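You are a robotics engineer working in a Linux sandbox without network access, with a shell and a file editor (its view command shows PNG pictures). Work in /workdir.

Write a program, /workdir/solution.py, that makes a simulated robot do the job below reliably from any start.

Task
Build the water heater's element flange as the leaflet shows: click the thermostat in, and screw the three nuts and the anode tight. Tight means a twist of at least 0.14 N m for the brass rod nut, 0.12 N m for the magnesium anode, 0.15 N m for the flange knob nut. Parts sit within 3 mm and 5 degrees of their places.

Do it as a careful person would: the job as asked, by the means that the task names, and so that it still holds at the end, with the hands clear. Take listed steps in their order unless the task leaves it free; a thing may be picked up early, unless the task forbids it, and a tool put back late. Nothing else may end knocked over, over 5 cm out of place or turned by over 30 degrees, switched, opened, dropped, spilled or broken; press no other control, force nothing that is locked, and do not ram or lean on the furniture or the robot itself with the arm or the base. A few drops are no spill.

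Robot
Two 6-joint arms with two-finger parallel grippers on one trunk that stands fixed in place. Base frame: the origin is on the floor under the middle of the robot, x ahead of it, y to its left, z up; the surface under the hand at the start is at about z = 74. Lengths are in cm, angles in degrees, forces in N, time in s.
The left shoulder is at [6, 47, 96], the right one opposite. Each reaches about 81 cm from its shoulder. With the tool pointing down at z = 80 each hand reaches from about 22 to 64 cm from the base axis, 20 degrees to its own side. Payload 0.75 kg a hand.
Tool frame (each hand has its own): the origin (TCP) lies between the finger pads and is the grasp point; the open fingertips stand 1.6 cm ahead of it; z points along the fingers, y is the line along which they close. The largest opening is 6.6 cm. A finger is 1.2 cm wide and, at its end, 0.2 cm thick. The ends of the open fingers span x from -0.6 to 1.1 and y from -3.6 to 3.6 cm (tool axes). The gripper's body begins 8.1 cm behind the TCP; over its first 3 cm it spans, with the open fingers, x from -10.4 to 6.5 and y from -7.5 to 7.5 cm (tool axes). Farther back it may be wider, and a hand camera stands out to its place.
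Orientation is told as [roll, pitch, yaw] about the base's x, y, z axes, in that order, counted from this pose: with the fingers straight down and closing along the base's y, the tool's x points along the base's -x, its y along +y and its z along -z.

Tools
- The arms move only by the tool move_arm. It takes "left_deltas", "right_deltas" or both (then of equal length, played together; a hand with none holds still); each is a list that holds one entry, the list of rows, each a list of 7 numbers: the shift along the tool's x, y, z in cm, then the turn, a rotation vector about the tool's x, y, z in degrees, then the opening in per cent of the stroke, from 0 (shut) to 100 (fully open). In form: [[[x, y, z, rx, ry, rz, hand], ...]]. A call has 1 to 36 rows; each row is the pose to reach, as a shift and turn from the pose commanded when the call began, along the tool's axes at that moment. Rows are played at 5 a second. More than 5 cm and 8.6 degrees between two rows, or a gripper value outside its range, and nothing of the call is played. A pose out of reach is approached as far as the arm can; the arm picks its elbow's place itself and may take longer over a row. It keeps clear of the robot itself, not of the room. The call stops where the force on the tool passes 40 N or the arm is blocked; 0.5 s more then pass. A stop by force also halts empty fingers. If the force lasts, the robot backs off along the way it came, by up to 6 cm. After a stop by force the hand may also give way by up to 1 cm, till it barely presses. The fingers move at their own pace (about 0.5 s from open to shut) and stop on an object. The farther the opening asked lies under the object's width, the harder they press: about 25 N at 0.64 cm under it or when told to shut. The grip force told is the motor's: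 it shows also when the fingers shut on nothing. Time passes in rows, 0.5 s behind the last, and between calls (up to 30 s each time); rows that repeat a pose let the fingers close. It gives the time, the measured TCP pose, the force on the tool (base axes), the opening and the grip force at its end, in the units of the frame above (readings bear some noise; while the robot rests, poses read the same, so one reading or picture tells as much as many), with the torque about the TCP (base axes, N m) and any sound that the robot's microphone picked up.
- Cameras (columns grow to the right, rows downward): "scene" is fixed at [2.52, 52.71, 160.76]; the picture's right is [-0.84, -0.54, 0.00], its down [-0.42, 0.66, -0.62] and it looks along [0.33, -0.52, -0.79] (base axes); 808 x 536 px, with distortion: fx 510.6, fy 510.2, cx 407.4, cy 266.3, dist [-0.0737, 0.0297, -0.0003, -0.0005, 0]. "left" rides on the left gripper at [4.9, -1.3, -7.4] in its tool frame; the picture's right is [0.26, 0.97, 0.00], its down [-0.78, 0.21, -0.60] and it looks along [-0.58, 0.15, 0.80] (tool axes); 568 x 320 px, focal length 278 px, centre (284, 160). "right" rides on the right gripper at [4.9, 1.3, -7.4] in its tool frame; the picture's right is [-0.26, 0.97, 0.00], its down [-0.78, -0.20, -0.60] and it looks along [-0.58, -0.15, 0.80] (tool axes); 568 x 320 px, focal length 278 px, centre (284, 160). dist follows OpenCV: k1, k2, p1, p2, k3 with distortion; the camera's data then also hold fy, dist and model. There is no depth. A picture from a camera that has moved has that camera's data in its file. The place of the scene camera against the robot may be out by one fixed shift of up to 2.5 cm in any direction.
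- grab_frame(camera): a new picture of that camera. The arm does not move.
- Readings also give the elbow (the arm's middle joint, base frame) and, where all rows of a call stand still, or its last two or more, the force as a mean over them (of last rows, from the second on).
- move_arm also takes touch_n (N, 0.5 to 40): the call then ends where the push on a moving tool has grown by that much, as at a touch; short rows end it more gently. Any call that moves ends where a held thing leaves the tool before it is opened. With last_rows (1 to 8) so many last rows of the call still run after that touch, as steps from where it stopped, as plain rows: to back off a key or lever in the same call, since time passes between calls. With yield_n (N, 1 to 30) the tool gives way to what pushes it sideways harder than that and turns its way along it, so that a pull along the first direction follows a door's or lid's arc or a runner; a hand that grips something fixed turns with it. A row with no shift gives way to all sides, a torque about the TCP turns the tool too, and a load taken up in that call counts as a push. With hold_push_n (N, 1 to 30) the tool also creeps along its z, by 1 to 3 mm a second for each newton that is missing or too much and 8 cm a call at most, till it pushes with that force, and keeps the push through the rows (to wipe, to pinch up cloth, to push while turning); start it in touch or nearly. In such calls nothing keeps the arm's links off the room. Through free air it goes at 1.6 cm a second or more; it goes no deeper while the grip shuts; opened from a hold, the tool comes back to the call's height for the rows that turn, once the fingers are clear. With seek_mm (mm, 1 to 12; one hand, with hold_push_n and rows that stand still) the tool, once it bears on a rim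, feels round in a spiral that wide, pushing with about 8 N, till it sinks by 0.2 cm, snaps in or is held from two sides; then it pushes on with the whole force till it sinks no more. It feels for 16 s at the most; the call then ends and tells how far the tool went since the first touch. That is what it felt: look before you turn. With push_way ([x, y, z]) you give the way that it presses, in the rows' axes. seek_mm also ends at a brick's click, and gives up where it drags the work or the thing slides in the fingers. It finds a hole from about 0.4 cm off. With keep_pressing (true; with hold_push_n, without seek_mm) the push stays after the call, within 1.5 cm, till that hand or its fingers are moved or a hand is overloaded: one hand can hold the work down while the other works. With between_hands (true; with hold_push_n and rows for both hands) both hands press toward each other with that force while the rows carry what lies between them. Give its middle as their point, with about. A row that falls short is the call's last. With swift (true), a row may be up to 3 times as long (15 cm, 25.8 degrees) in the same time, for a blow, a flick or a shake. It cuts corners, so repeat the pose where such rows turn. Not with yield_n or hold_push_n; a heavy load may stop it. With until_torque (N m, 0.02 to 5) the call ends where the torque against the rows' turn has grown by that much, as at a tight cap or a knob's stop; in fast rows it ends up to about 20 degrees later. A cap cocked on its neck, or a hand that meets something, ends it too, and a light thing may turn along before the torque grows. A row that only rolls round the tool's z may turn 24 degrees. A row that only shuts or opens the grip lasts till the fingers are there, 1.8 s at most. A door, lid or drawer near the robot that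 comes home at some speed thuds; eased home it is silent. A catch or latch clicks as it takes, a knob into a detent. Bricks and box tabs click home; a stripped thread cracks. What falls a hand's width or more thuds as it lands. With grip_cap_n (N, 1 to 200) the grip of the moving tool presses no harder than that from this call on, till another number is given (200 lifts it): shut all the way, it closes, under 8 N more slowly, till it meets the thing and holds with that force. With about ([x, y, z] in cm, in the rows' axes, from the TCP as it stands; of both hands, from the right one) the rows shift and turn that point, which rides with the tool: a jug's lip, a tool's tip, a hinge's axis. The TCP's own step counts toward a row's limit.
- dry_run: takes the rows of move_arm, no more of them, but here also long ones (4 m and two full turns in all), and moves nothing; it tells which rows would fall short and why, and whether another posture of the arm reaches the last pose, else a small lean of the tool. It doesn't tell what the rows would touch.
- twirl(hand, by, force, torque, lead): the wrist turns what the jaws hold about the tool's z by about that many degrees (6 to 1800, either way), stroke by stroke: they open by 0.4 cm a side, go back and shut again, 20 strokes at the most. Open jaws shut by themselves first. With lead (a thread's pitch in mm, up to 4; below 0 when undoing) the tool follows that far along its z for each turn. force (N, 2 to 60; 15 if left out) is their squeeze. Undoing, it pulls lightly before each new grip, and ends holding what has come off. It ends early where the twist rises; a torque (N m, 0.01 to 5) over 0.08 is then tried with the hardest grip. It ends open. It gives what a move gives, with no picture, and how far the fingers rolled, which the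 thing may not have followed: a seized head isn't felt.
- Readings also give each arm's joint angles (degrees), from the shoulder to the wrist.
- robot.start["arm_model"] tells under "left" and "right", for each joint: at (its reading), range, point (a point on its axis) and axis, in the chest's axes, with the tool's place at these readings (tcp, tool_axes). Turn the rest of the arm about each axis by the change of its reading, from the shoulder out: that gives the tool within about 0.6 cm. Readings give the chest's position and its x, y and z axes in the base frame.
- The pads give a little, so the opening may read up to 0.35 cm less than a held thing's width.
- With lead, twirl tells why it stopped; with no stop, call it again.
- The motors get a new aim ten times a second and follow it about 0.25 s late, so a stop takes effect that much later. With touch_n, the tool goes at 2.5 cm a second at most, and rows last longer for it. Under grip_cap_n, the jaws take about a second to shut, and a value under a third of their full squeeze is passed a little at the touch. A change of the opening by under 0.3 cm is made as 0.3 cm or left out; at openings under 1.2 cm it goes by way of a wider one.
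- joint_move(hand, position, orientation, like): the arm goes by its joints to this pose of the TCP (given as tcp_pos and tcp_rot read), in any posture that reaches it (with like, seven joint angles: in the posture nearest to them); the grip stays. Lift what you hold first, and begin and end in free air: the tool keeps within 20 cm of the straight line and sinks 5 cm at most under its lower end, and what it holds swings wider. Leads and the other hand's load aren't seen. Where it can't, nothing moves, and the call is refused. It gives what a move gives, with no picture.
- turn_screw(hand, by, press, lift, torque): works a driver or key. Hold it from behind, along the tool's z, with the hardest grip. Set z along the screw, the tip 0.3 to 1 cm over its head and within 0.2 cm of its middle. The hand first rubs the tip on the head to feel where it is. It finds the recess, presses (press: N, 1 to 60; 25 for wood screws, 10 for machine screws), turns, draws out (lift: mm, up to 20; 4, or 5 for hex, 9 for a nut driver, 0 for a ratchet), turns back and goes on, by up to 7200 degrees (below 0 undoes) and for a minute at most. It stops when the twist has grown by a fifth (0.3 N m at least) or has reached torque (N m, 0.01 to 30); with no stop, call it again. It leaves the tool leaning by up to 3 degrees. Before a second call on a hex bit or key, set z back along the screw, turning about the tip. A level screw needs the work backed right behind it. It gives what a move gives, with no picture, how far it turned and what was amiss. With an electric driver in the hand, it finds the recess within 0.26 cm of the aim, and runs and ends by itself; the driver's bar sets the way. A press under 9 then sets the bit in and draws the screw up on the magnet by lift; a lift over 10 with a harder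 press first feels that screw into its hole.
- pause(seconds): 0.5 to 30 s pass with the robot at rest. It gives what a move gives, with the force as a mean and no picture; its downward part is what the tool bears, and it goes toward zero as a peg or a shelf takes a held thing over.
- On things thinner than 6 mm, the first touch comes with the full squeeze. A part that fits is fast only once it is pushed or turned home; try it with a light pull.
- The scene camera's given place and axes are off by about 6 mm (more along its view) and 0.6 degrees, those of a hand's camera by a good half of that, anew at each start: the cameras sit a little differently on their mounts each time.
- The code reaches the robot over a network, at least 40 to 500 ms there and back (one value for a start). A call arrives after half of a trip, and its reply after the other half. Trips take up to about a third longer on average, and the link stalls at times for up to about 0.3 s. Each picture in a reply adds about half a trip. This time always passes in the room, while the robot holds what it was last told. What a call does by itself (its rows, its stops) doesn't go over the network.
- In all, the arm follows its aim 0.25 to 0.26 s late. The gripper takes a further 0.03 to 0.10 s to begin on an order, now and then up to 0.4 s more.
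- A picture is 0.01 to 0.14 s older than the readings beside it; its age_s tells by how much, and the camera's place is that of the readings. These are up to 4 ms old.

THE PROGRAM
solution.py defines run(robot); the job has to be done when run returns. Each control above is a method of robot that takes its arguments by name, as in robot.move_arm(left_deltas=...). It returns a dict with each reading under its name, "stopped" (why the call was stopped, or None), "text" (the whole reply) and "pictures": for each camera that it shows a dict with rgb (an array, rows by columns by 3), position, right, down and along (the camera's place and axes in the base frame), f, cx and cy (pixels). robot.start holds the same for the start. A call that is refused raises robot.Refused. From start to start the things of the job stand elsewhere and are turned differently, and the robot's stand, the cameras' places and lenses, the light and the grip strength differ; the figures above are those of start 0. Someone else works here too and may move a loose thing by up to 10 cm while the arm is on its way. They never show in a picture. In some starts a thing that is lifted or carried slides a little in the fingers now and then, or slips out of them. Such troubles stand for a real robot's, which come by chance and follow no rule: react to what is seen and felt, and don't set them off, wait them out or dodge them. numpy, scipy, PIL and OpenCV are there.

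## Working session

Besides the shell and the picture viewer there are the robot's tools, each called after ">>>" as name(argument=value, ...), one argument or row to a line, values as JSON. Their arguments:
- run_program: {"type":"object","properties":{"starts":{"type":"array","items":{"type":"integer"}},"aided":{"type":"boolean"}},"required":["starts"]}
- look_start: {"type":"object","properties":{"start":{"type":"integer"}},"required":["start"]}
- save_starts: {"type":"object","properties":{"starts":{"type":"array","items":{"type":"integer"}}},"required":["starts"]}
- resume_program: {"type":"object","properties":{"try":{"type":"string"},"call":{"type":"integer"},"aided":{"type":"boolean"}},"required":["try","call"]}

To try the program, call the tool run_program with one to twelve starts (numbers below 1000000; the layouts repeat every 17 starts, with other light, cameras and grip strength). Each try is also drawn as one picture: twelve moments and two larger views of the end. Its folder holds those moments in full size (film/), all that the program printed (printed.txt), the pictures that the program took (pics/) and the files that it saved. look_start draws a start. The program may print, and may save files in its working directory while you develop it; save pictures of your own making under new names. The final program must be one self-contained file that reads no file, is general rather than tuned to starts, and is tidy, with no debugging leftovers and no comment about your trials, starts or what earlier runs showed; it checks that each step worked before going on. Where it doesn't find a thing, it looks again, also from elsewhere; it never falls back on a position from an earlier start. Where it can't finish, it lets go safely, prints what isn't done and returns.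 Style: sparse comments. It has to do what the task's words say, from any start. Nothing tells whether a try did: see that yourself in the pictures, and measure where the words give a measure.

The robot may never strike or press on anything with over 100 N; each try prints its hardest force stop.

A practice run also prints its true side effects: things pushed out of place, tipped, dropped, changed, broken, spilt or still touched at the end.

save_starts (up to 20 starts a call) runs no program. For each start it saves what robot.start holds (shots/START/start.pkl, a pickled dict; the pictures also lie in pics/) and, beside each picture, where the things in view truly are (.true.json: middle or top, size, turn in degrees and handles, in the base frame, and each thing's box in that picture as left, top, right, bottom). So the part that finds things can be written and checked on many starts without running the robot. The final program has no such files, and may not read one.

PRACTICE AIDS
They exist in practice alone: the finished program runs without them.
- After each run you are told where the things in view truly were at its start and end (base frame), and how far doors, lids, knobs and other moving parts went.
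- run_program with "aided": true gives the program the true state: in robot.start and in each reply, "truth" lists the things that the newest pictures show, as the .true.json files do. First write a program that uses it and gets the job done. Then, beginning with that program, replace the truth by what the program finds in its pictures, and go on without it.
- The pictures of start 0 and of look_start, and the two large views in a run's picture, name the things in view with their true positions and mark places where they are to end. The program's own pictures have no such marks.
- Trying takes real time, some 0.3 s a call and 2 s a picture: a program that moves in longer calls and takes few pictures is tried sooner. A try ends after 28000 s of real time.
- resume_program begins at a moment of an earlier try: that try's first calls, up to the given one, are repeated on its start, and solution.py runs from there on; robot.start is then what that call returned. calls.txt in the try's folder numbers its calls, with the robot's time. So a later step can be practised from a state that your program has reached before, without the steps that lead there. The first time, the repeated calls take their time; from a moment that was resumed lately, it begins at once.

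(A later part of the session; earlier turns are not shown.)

>>> run_program(
  starts=[131,132,133,134,135,136,137,138,139,140,142,144],
  aided=false,
)

```text
start 131: the program ran to its end; ended at 1660 s after 744 calls; force stops 0; side effects: none; picture: runs/037_start131/film.png
truly, at the start (base frame, cm): ceramic element block middle [37.9, 25.6, 76.2], turned 10.0 degrees; ceramic element block middle [47.1, 23.4, 76.2], turned -109.0 degrees; ceramic element block middle [43.5, 45.2, 76.2], turned 148.0 degrees; ceramic element block middle [31.4, 0.9, 76.2], turned 89.0 degrees; ceramic element block middle [57.0, 27.5, 76.2], turned 149.0 degrees; sheathed flange middle [50.5, -19.0, 82.7], turned -90.0 degrees; flange gasket middle [31.5, -29.0, 75.5], turned -174.0 degrees; stem thermostat middle [39.5, 36.5, 81.1], turned -90.0 degrees; brass rod nut middle [32.6, 35.5, 75.6], turned 18.0 degrees; flange knob nut middle [36.3, -40.6, 76.1], turned -87.0 degrees; flange knob nut middle [55.1, -41.6, 76.1], turned 125.0 degrees; magnesium anode middle [55.5, -33.5, 84.2], turned -90.0 degrees; heater flange work board middle [45.5, 2.5, 76.7], turned -90.0 degrees; element carrier middle [48.5, 2.5, 83.8], turned -90.0 degrees
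truly, at the end (base frame, cm): sheathed flange middle [48.3, 2.3, 86.3], turned -91.0 degrees; flange gasket middle [48.3, 2.4, 79.4], turned 114.0 degrees; flange knob nut middle [48.5, 9.4, 80.0], turned 53.0 degrees; flange knob nut middle [48.3, -4.6, 80.0], turned -20.0 degrees; magnesium anode middle [49.5, -0.8, 89.2], turned 0.0 degrees
The element flange is built.

start 132: the program ran to its end; ended at 1367 s after 708 calls; force stops 0; side effects: none; picture: runs/037_start132/film.png
truly, at the start (base frame, cm): ceramic element block middle [23.8, 1.6, 76.2], turned -117.0 degrees; ceramic element block middle [37.9, 27.2, 76.2], turned -18.0 degrees; ceramic element block middle [32.4, 5.3, 76.2], turned -14.0 degrees; ceramic element block middle [47.3, 21.6, 76.2], turned -106.0 degrees; ceramic element block middle [22.8, 26.0, 76.2], turned -34.0 degrees; sheathed flange middle [49.1, -19.2, 82.7], turned 8.0 degrees; flange gasket middle [37.5, -41.6, 75.5], turned 158.0 degrees; stem thermostat middle [34.5, 36.5, 81.1], turned -90.0 degrees; brass rod nut middle [38.4, 39.8, 75.6], turned 82.0 degrees; flange knob nut middle [36.2, 18.3, 76.1], turned -121.0 degrees; flange knob nut middle [49.1, -38.2, 76.1], turned -68.0 degrees; magnesium anode middle [50.5, -33.5, 84.2], turned -90.0 degrees; element carrier middle [43.5, 2.5, 83.8], turned -90.0 degrees; heater flange work board middle [40.5, 2.5, 76.7], turned -90.0 degrees
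truly, at the end (base frame, cm): sheathed flange middle [43.0, 2.3, 86.3], turned -91.0 degrees; flange gasket middle [43.0, 2.3, 79.4], turned 131.0 degrees; flange knob nut middle [43.3, 9.2, 80.0], turned -94.0 degrees; flange knob nut middle [43.0, -4.8, 80.0], turned 58.0 degrees; magnesium anode middle [44.1, -0.9, 89.2], turned 0.0 degrees
The element flange is built.

start 133: the program ran to its end; ended at 1750 s after 858 calls; force stops 0; side effects: none; picture: runs/037_start133/film.png
truly, at the start (base frame, cm): ceramic element block middle [38.5, 27.8, 76.2], turned -87.0 degrees; ceramic element block middle [45.9, 25.4, 76.2], turned 58.0 degrees; ceramic element block middle [26.4, 26.3, 75.9], turned 132.0 degrees; ceramic element block middle [36.8, 6.0, 76.2], turned 78.0 degrees; ceramic element block middle [48.5, 36.5, 76.2], turned 22.0 degrees; sheathed flange middle [42.5, -18.9, 82.7], turned -3.0 degrees; flange gasket middle [37.5, -38.4, 75.5], turned 6.0 degrees; stem thermostat middle [39.5, 36.5, 81.1], turned -90.0 degrees; brass rod nut middle [29.8, 5.2, 75.6], turned 157.0 degrees; flange knob nut middle [36.9, -0.8, 76.1], turned -96.0 degrees; flange knob nut middle [24.9, -26.0, 75.2], turned 104.0 degrees; magnesium anode middle [55.5, -33.5, 84.2], turned -90.0 degrees; element carrier middle [48.5, 2.5, 83.8], turned -90.0 degrees; heater flange work board middle [45.5, 2.5, 76.7], turned -90.0 degrees
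truly, at the end (base frame, cm): sheathed flange middle [48.8, 2.8, 86.3], turned -89.0 degrees; flange gasket middle [48.8, 2.9, 79.4], turned -51.0 degrees; stem thermostat middle [45.5, 0.7, 82.2], turned -88.0 degrees; flange knob nut middle [48.6, 9.8, 80.0], turned 27.0 degrees; flange knob nut middle [49.0, -4.2, 80.0], turned -87.0 degrees; magnesium anode middle [50.1, -0.2, 89.2], turned -24.0 degrees
Attempt 1: the right arm stopped: stopped in row 11 (right hand): the held thing left the tool; the commanded pose is now the measured one
The element flange is built.

start 134: the program ran to its end; ended at 548 s after 346 calls; force stops 7, the hardest at 46 N; side effects: none; picture: runs/037_start134/film.png
truly, at the start (base frame, cm): ceramic element block middle [31.7, 13.2, 76.2], turned -147.0 degrees; ceramic element block middle [60.9, -1.5, 76.2], turned 123.0 degrees; ceramic element block middle [54.9, 36.9, 76.2], turned 138.0 degrees; ceramic element block middle [61.9, 20.5, 76.2], turned 81.0 degrees; ceramic element block middle [49.3, 26.9, 76.2], turned 82.0 degrees; sheathed flange middle [50.5, -19.0, 82.7], turned -90.0 degrees; flange gasket middle [37.9, -38.0, 75.5], turned 148.0 degrees; stem thermostat middle [39.5, 36.5, 81.1], turned -90.0 degrees; brass rod nut middle [39.7, 0.1, 75.6], turned -4.0 degrees; flange knob nut middle [32.3, 1.1, 76.1], turned -95.0 degrees; flange knob nut middle [28.0, -23.8, 76.1], turned 157.0 degrees; magnesium anode middle [55.5, -33.5, 84.2], turned -90.0 degrees; heater flange work board middle [45.5, 2.5, 76.7], turned -90.0 degrees; element carrier middle [48.5, 2.5, 83.8], turned -90.0 degrees
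truly, at the end (base frame, cm): ceramic element block middle [31.7, 13.2, 76.2], turned -147.0 degrees; ceramic element block middle [61.8, 0.4, 76.2], turned 132.0 degrees; ceramic element block middle [54.9, 36.9, 76.2], turned 138.0 degrees; ceramic element block middle [61.9, 20.5, 76.2], turned 81.0 degrees; ceramic element block middle [49.3, 26.9, 76.2], turned 82.0 degrees; sheathed flange middle [50.5, -19.4, 82.7], turned -89.0 degrees; flange gasket middle [37.9, -38.0, 75.5], turned 148.0 degrees; stem thermostat middle [45.8, 1.0, 82.1], turned -89.0 degrees; brass rod nut middle [39.7, 0.1, 75.6], turned -4.0 degrees; flange knob nut middle [32.3, 1.1, 76.1], turned -95.0 degrees; flange knob nut middle [28.0, -23.8, 76.1], turned 157.0 degrees; magnesium anode middle [55.5, -33.5, 84.2], turned -90.0 degrees
Attempt 1: the thermostat did not click
Attempt 1: the right arm stopped: stopped in row 17 (right hand): the force on the tool passed its limit at 46 N (the readings are from after the stop); the commanded pose is now the measured one
Attempt 2: the right arm stopped: stopped in row 18 (right hand): the force on the tool passed its limit at 40 N (the readings are from after the stop); the commanded pose is now the measured one
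Attempt 3: the right arm stopped: stopped in row 17 (right hand): the force on the tool passed its limit at 46 N (the readings are from after the stop); the commanded pose is now the measured one
Attempt 4: the right arm stopped: stopped in row 17 (right hand): the force on the tool passed its limit at 41 N (the readings are from after the stop); the commanded pose is now the measured one
Attempt 5: the right arm stopped: stopped in row 17 (right hand): the force on the tool passed its limit at 46 N (the readings are from after the stop); the commanded pose is now the measured one
Attempt 6: the right arm stopped: stopped in row 17 (right hand): the force on the tool passed its limit at 44 N (the readings are from after the stop); the commanded pose is now the measured one
Giving up: too many mishaps
Not done: block 1, block 2, block 3, block 4, block 5, rod nut, flange, gasket, knob nut 1, knob nut 2, anode, thermostat (it has popped out of its catch)

start 135: the program ran to its end; ended at 1512 s after 753 calls; force stops 0; side effects: none; picture: runs/037_start135/film.png
truly, at the start (base frame, cm): ceramic element block middle [63.2, 26.8, 76.2], turned 30.0 degrees; ceramic element block middle [29.5, 2.5, 76.2], turned 136.0 degrees; ceramic element block middle [60.7, 5.9, 76.2], turned -98.0 degrees; ceramic element block middle [55.2, 32.2, 76.2], turned 23.0 degrees; sheathed flange middle [52.9, -26.0, 82.7], turned -13.0 degrees; flange gasket middle [36.7, -47.9, 75.4], turned -14.0 degrees; stem thermostat middle [39.5, 31.5, 81.1], turned -90.0 degrees; brass rod nut middle [40.8, 14.4, 75.6], turned 102.0 degrees; flange knob nut middle [30.6, -33.7, 76.1], turned 34.0 degrees; magnesium anode middle [55.5, -38.5, 84.2], turned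 -90.0 degrees; element carrier middle [48.5, -2.5, 83.8], turned -90.0 degrees; heater flange work board middle [45.5, -2.5, 76.7], turned -90.0 degrees
truly, at the end (base frame, cm): sheathed flange middle [48.3, -2.5, 86.3], turned -91.0 degrees; flange gasket middle [48.4, -2.5, 79.4], turned 165.0 degrees; stem thermostat middle [45.0, -4.5, 82.2], turned -91.0 degrees; flange knob nut middle [48.3, -9.5, 80.0], turned 31.0 degrees; flange knob nut middle [48.5, 4.5, 80.0], turned 168.0 degrees; magnesium anode middle [49.5, -5.7, 89.2], turned -14.0 degrees
The element flange is built.

start 136: the program ran to its end; ended at 1567 s after 768 calls; force stops 0; side effects: none; picture: runs/037_start136/film.png
truly, at the start (base frame, cm): ceramic element block middle [56.4, 29.4, 76.2], turned 129.0 degrees; ceramic element block middle [23.7, 3.9, 76.2], turned -37.0 degrees; ceramic element block middle [28.7, 36.1, 76.2], turned -136.0 degrees; ceramic element block middle [53.0, 20.3, 76.2], turned 147.0 degrees; ceramic element block middle [46.0, 40.2, 76.2], turned 49.0 degrees; sheathed flange middle [45.5, -19.0, 82.7], turned -90.0 degrees; flange gasket middle [32.8, -39.6, 75.5], turned -108.0 degrees; stem thermostat middle [34.5, 36.5, 81.1], turned -90.0 degrees; brass rod nut middle [45.9, 28.6, 75.6], turned 14.0 degrees; flange knob nut middle [24.8, -14.8, 76.1], turned 125.0 degrees; flange knob nut middle [32.5, -25.7, 76.1], turned -97.0 degrees; magnesium anode middle [50.5, -33.5, 84.2], turned -90.0 degrees; element carrier middle [43.5, 2.5, 83.8], turned -90.0 degrees; heater flange work board middle [40.5, 2.5, 76.7], turned -90.0 degrees
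truly, at the end (base frame, cm): sheathed flange middle [43.2, 2.1, 86.3], turned -91.0 degrees; flange gasket middle [43.1, 2.0, 79.4], turned -134.0 degrees; flange knob nut middle [43.3, 9.2, 80.0], turned -18.0 degrees; flange knob nut middle [43.1, -4.8, 80.0], turned -126.0 degrees; magnesium anode middle [44.3, -1.1, 89.2], turned -2.0 degrees
Attempt 1: the right arm stopped: stopped in row 2 (right hand): the held thing left the tool; the commanded pose is now the measured one
The element flange is built.

start 137: the program ran to its end; ended at 1470 s after 691 calls; force stops 0; side effects: none; picture: runs/037_start137/film.png
truly, at the start (base frame, cm): ceramic element block middle [58.8, 32.4, 76.2], turned 56.0 degrees; ceramic element block middle [26.9, 4.3, 76.0], turned -36.0 degrees; ceramic element block middle [46.4, 40.6, 76.2], turned -153.0 degrees; ceramic element block middle [56.7, 21.3, 76.2], turned 71.0 degrees; ceramic element block middle [47.6, 30.1, 76.2], turned 47.0 degrees; sheathed flange middle [50.5, -19.0, 82.7], turned -90.0 degrees; flange gasket middle [30.6, -22.9, 75.5], turned 142.0 degrees; stem thermostat middle [39.5, 36.5, 81.1], turned -90.0 degrees; brass rod nut middle [61.0, 3.4, 75.6], turned -76.0 degrees; flange knob nut middle [28.5, 16.1, 76.1], turned 110.0 degrees; flange knob nut middle [32.3, -39.8, 76.1], turned 64.0 degrees; magnesium anode middle [55.5, -33.5, 84.2], turned -90.0 degrees; heater flange work board middle [45.5, 2.5, 76.7], turned -90.0 degrees; element carrier middle [48.5, 2.5, 83.8], turned -90.0 degrees
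truly, at the end (base frame, cm): sheathed flange middle [48.3, 2.4, 86.3], turned -91.0 degrees; flange gasket middle [48.4, 2.4, 79.4], turned 60.0 degrees; stem thermostat middle [44.9, 0.5, 82.2], turned -91.0 degrees; flange knob nut middle [48.4, 9.4, 80.0], turned 91.0 degrees; flange knob nut middle [48.3, -4.6, 80.0], turned 98.0 degrees; magnesium anode middle [49.5, -0.7, 89.2], turned -1.0 degrees
The element flange is built.

start 138: the program ran to its end; ended at 1483 s after 762 calls; force stops 0; side effects: none; picture: runs/037_start138/film.png
truly, at the start (base frame, cm): ceramic element block middle [36.1, 42.3, 76.2], turned 99.0 degrees; ceramic element block middle [30.8, -0.3, 76.2], turned 159.0 degrees; ceramic element block middle [38.1, 19.4, 76.2], turned -114.0 degrees; ceramic element block middle [34.1, 28.4, 76.2], turned -105.0 degrees; ceramic element block middle [28.1, 37.0, 76.2], turned 58.0 degrees; sheathed flange middle [46.0, -18.1, 82.7], turned 103.0 degrees; flange gasket middle [38.4, -42.8, 75.5], turned -11.0 degrees; stem thermostat middle [34.5, 36.5, 81.1], turned -90.0 degrees; brass rod nut middle [55.0, 35.7, 75.6], turned 38.0 degrees; flange knob nut middle [23.8, 9.5, 76.1], turned -147.0 degrees; flange knob nut middle [23.5, -28.7, 76.1], turned -145.0 degrees; magnesium anode middle [50.5, -33.5, 84.2], turned -90.0 degrees; element carrier middle [43.5, 2.5, 83.8], turned -90.0 degrees; heater flange work board middle [40.5, 2.5, 76.7], turned -90.0 degrees
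truly, at the end (base frame, cm): sheathed flange middle [43.3, 2.0, 86.3], turned -91.0 degrees; flange gasket middle [43.3, 2.1, 79.4], turned 153.0 degrees; flange knob nut middle [43.5, 9.1, 80.0], turned 128.0 degrees; flange knob nut middle [43.2, -4.9, 80.0], turned 34.0 degrees; magnesium anode middle [44.4, -1.1, 89.2], turned 0.0 degrees
The element flange is built.

start 139: the program ran to its end; ended at 1776 s after 780 calls; force stops 0; side effects: none; picture: runs/037_start139/film.png
truly, at the start (base frame, cm): ceramic element block middle [36.2, 16.1, 76.2], turned 178.0 degrees; ceramic element block middle [42.2, 27.4, 76.2], turned 12.0 degrees; ceramic element block middle [63.7, 30.9, 76.2], turned -74.0 degrees; ceramic element block middle [37.0, 36.4, 76.2], turned -39.0 degrees; ceramic element block middle [31.1, 23.9, 75.8], turned -9.0 degrees; sheathed flange middle [55.5, -19.0, 82.7], turned -90.0 degrees; flange gasket middle [54.8, -43.7, 75.3], turned 134.0 degrees; stem thermostat middle [44.5, 36.5, 81.1], turned -90.0 degrees; brass rod nut middle [40.2, 6.9, 75.6], turned -176.0 degrees; flange knob nut middle [65.2, -32.4, 76.1], turned -68.0 degrees; flange knob nut middle [44.4, 0.4, 76.1], turned -177.0 degrees; magnesium anode middle [60.5, -33.5, 84.2], turned -90.0 degrees; heater flange work board middle [50.5, 2.5, 76.7], turned -90.0 degrees; element carrier middle [53.5, 2.5, 83.8], turned -90.0 degrees
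truly, at the end (base frame, cm): sheathed flange middle [53.4, 2.4, 86.3], turned -92.0 degrees; flange gasket middle [53.5, 2.3, 79.4], turned -70.0 degrees; stem thermostat middle [49.9, 0.5, 82.2], turned -92.0 degrees; flange knob nut middle [53.2, -4.6, 80.0], turned 163.0 degrees; flange knob nut middle [53.6, 9.4, 80.0], turned -9.0 degrees; magnesium anode middle [54.5, -0.8, 89.2], turned -9.0 degrees
Attempt 1: the right arm stopped: stopped in row 5 (right hand): the held thing left the tool; the commanded pose is now the measured one
The element flange is built.

start 140: the program ran to its end; ended at 1531 s after 762 calls; force stops 0; side effects: none; picture: runs/037_start140/film.png
truly, at the start (base frame, cm): ceramic element block middle [37.4, -8.2, 76.2], turned -3.0 degrees; ceramic element block middle [56.9, 33.2, 76.2], turned 131.0 degrees; ceramic element block middle [32.7, 29.0, 76.2], turned -8.0 degrees; ceramic element block middle [57.3, 23.7, 76.2], turned 65.0 degrees; ceramic element block middle [48.1, 40.1, 76.2], turned 6.0 degrees; sheathed flange middle [49.2, -23.1, 82.7], turned 1.0 degrees; flange gasket middle [45.7, -42.8, 75.5], turned 41.0 degrees; stem thermostat middle [44.5, 31.5, 81.1], turned -90.0 degrees; brass rod nut middle [60.4, 15.9, 75.6], turned 130.0 degrees; flange knob nut middle [37.8, -21.7, 76.1], turned 132.0 degrees; flange knob nut middle [40.8, -1.3, 76.1], turned 99.0 degrees; magnesium anode middle [60.5, -38.5, 84.2], turned -90.0 degrees; heater flange work board middle [50.5, -2.5, 76.7], turned -90.0 degrees; element carrier middle [53.5, -2.5, 83.8], turned -90.0 degrees
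truly, at the end (base frame, cm): sheathed flange middle [53.3, -2.6, 86.3], turned -91.0 degrees; flange gasket middle [53.4, -2.6, 79.4], turned -142.0 degrees; flange knob nut middle [53.3, -9.6, 80.0], turned 149.0 degrees; flange knob nut middle [53.5, 4.4, 80.0], turned 24.0 degrees; magnesium anode middle [54.5, -5.8, 89.2], turned 0.0 degrees
The element flange is built.

start 142: the program ran to its end; ended at 1518 s after 774 calls; force stops 0; side effects: none; picture: runs/037_start142/film.png
truly, at the start (base frame, cm): ceramic element block middle [24.4, 22.1, 76.2], turned 90.0 degrees; ceramic element block middle [25.9, 40.1, 76.2], turned 65.0 degrees; ceramic element block middle [48.8, 34.4, 76.2], turned 88.0 degrees; ceramic element block middle [39.9, 37.9, 76.2], turned 73.0 degrees; sheathed flange middle [45.5, -19.0, 82.7], turned -90.0 degrees; flange gasket middle [39.6, -37.0, 75.5], turned 143.0 degrees; stem thermostat middle [34.5, 36.5, 81.1], turned -90.0 degrees; brass rod nut middle [39.1, 31.6, 75.6], turned 173.0 degrees; flange knob nut middle [19.3, -2.8, 75.2], turned -92.0 degrees; magnesium anode middle [50.5, -33.5, 84.2], turned -90.0 degrees; heater flange work board middle [40.5, 2.5, 76.7], turned -90.0 degrees; element carrier middle [43.5, 2.5, 83.8], turned -90.0 degrees; element flange leaflet middle [70.9, -2.0, 87.3], turned -92.0 degrees
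truly, at the end (base frame, cm): sheathed flange middle [43.2, 2.5, 86.3], turned -90.0 degrees; flange gasket middle [43.2, 2.4, 79.4], turned 113.0 degrees; flange knob nut middle [43.3, -4.5, 80.0], turned 43.0 degrees; flange knob nut middle [43.3, 9.5, 80.0], turned 43.0 degrees; magnesium anode middle [44.4, -0.6, 89.2], turned 0.0 degrees
The element flange is built.

start 144: the program ran to its end; ended at 1545 s after 785 calls; force stops 3, the hardest at 40 N; side effects: none; picture: runs/037_start144/film.png
truly, at the start (base frame, cm): ceramic element block middle [43.8, 37.4, 76.2], turned 131.0 degrees; ceramic element block middle [32.3, -9.9, 76.2], turned 155.0 degrees; ceramic element block middle [29.3, 33.6, 76.2], turned 128.0 degrees; ceramic element block middle [38.2, 11.0, 76.2], turned -81.0 degrees; ceramic element block middle [51.2, 31.6, 76.2], turned 21.0 degrees; sheathed flange middle [50.5, -24.0, 82.7], turned -90.0 degrees; flange gasket middle [33.0, -37.8, 75.5], turned 43.0 degrees; stem thermostat middle [39.5, 31.5, 81.1], turned -90.0 degrees; brass rod nut middle [36.6, 4.3, 75.6], turned -93.0 degrees; flange knob nut middle [46.9, 14.4, 76.1], turned -114.0 degrees; flange knob nut middle [67.0, -27.0, 75.2], turned -97.0 degrees; magnesium anode middle [55.5, -38.5, 84.2], turned -90.0 degrees; heater flange work board middle [45.5, -2.5, 76.7], turned -90.0 degrees; element carrier middle [48.5, -2.5, 83.8], turned -90.0 degrees
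truly, at the end (base frame, cm): sheathed flange middle [48.2, -2.6, 86.3], turned -94.0 degrees; flange gasket middle [48.2, -2.5, 79.4], turned -20.0 degrees; stem thermostat middle [44.6, -4.2, 82.2], turned -95.0 degrees; flange knob nut middle [48.6, 4.5, 80.0], turned -14.0 degrees; flange knob nut middle [47.6, -9.4, 80.0], turned -106.0 degrees; magnesium anode middle [49.1, -5.7, 89.2], turned 1.0 degrees
Attempt 1: the right arm stopped: stopped in row 15 (right hand): the force on the tool passed its limit at 40 N (the readings are from after the stop); the commanded pose is now the measured one
Attempt 2: the right arm stopped: stopped in row 3 (right hand): the force on the tool passed its limit at 40 N (the readings are from after the stop); the commanded pose is now the measured one
Attempt 3: the right arm stopped: stopped in row 3 (right hand): the force on the tool passed its limit at 40 N (the readings are from after the stop); the commanded pose is now the measured one
Attempt 1: the left arm stopped: stopped in row 5 (left hand): the held thing left the tool; the commanded pose is now the measured one
Attempt 2: the left arm stopped: stopped in row 7 (left hand): the held thing left the tool; the commanded pose is now the measured one
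The element flange is built.
```

View /workdir/runs/037_start134/film.png

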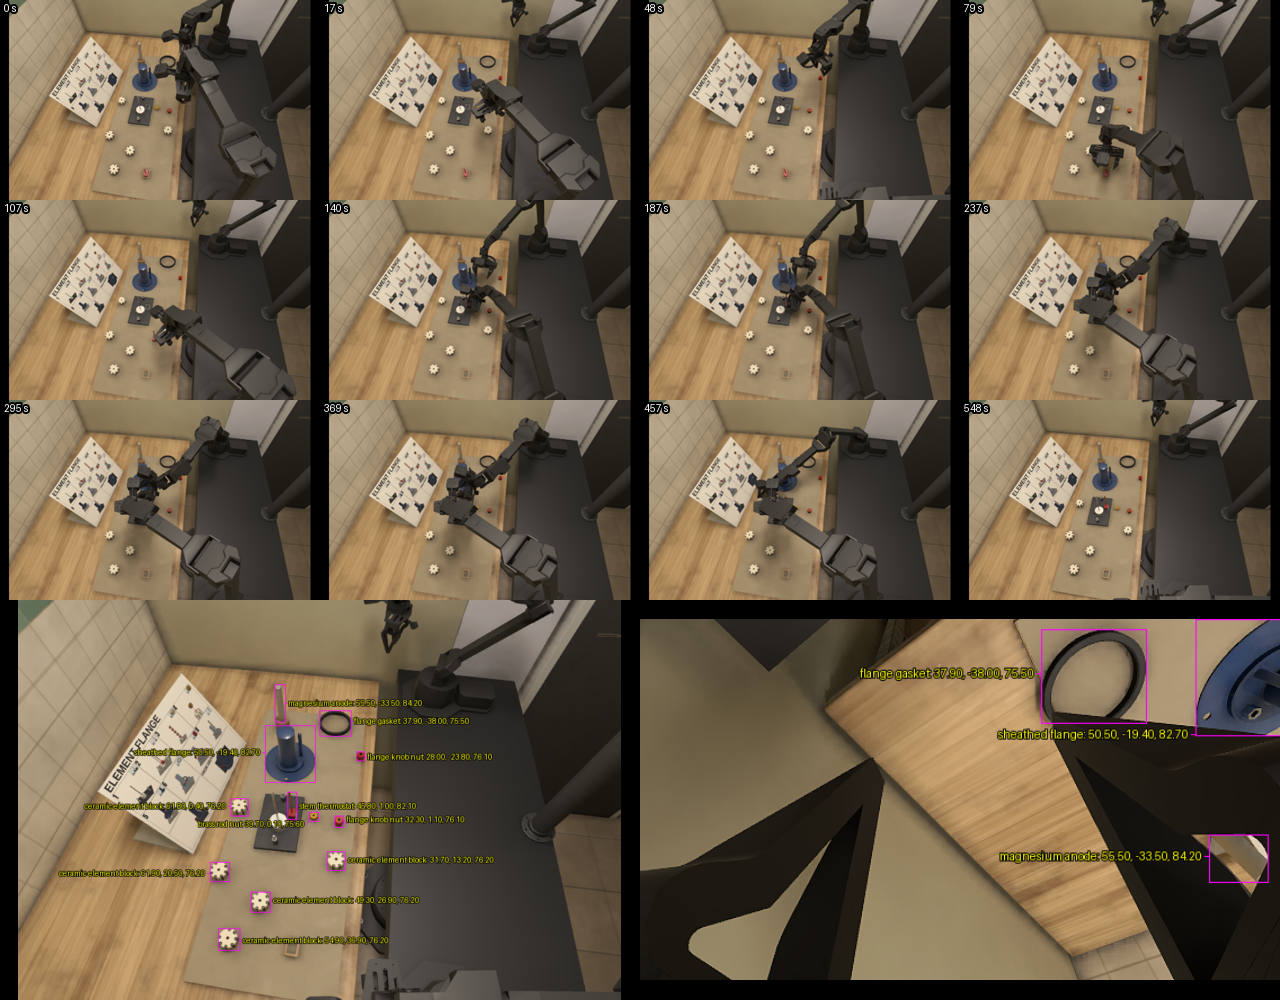

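```bash
cd /workdir; ls runs/037_start134/pics | grep png | sed 's/.png//' | tr '\n' ' '; echo; grep joint_move runs/037_start134/calls.txt | tr '\n' ';'; echo; grep joint_move runs/037_start144/calls.txt | tr '\n' ';'; grep grab runs/037_start134/calls.txt | awk '{printf "%s:%d ", $1,$2}'
```

```text
000_left 000_right 000_scene 005_left 010_right 011_scene 014_left 016_left 019_left 021_left 024_left 026_left 029_left 033_right 035_right 038_right 040_right 043_right 045_right 049_left 053_left 059_left 063_left 073_left 077_left 083_left 088_left 089_right 095_left 096_right 100_left 101_right 103_left 104_right 107_left 108_right 112_left 113_right 125_left 126_right 132_left 133_right 137_left 138_right 142_left 143_right 146_left 147_right 156_right 160_right 165_right 171_left 172_right 178_left 179_right 184_left 185_right 187_left 188_right 190_left 191_right 197_left 198_right 200_left 201_right 209_left 210_right 215_left 216_right 222_left 223_right 225_left 226_right 228_left 229_right 235_left 236_right 238_left 239_right 246_right 255_right 259_right 264_right 267_left 268_right 274_left 275_right 279_left 280_right 282_left 283_right 291_left 292_right 297_left 298_right 300_left 301_right 304_left 305_right 308_left 309_right 311_left 312_right 319_right 328_right 331_right 337_right 340_left 341_right 345_left 346_right 348_left 349_right 357_left 358_right 363_left 364_right 370_left 371_right 373_left 374_right 380_right 
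1 0.8 s joint_move;5 6.2 s joint_move;100 167.9 s joint_move;209 325.9 s joint_move;250 393.2 s joint_move;277 428.7 s joint_move;312 487.3 s joint_move;335 521.9 s joint_move;
1 0.8 s joint_move;5 5.8 s joint_move;53 101.9 s joint_move;58 107.6 s joint_move;63 114.7 s joint_move;148 239.2 s joint_move;165 272.2 s joint_move;367 666.8 s joint_move;373 677.8 s joint_move;535 976.9 s joint_move;544 990.4 s joint_move;638 1184.1 s joint_move;775 1523.3 s joint_move;4:5 8:10 9:10 11:17 13:21 15:25 17:30 19:34 21:37 23:40 26:48 28:52 30:55 32:59 34:62 36:64 39:72 42:80 47:86 50:96 58:108 61:117 66:123 70:138 71:138 76:145 77:146 80:149 81:149 83:151 84:151 87:155 88:155 91:158 92:158 103:170 104:170 109:178 110:178 114:184 115:185 118:189 119:189 122:192 123:192 131:205 134:211 139:217 144:234 145:234 150:243 151:243 155:251 156:251 158:253 159:253 161:256 162:256 167:265 168:265 170:267 171:267 177:279 178:279 183:288 184:288 189:297 190:297 192:300 193:300 195:303 196:303 201:312 202:313 204:315 205:315 211:330 220:344 223:351 228:358 231:365 232:365 237:374 238:374 242:381 243:381 245:383 246:384 253:395 254:395 259:405 260:405 262:407 263:407 265:410 266:410 269:415 270:415 272:418 273:418 279:433 288:447 291:453 296:459 299:468 300:469 304:475 305:475 307:477 308:477 315:491 316:491 321:500 322:500 327:509 328:509 330:511 331:511 337:526 
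```

```bash
cd /workdir && ls runs | tail -15 && cat runs/037_start134/printed.txt | head -50 && grep -n "stop" runs/037_start134/calls.txt | head -40
```

```text
036_start126
036_start127
036_start130
037_start131
037_start132
037_start133
037_start134
037_start135
037_start136
037_start137
037_start138
037_start139
037_start140
037_start142
037_start144
Attempt 1: the thermostat did not click
Attempt 1: the right arm stopped: stopped in row 17 (right hand): the force on the tool passed its limit at 46 N (the readings are from after the stop); the commanded pose is now the measured one
Attempt 2: the right arm stopped: stopped in row 18 (right hand): the force on the tool passed its limit at 40 N (the readings are from after the stop); the commanded pose is now the measured one
Attempt 3: the right arm stopped: stopped in row 17 (right hand): the force on the tool passed its limit at 46 N (the readings are from after the stop); the commanded pose is now the measured one
Attempt 4: the right arm stopped: stopped in row 17 (right hand): the force on the tool passed its limit at 41 N (the readings are from after the stop); the commanded pose is now the measured one
Attempt 5: the right arm stopped: stopped in row 17 (right hand): the force on the tool passed its limit at 46 N (the readings are from after the stop); the commanded pose is now the measured one
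Attempt 6: the right arm stopped: stopped in row 17 (right hand): the force on the tool passed its limit at 44 N (the readings are from after the stop); the commanded pose is now the measured one
Giving up: too many mishaps
Not done: block 1, block 2, block 3, block 4, block 5, rod nut, flange, gasket, knob nut 1, knob nut 2, anode, thermostat (it has popped out of its catch)
```

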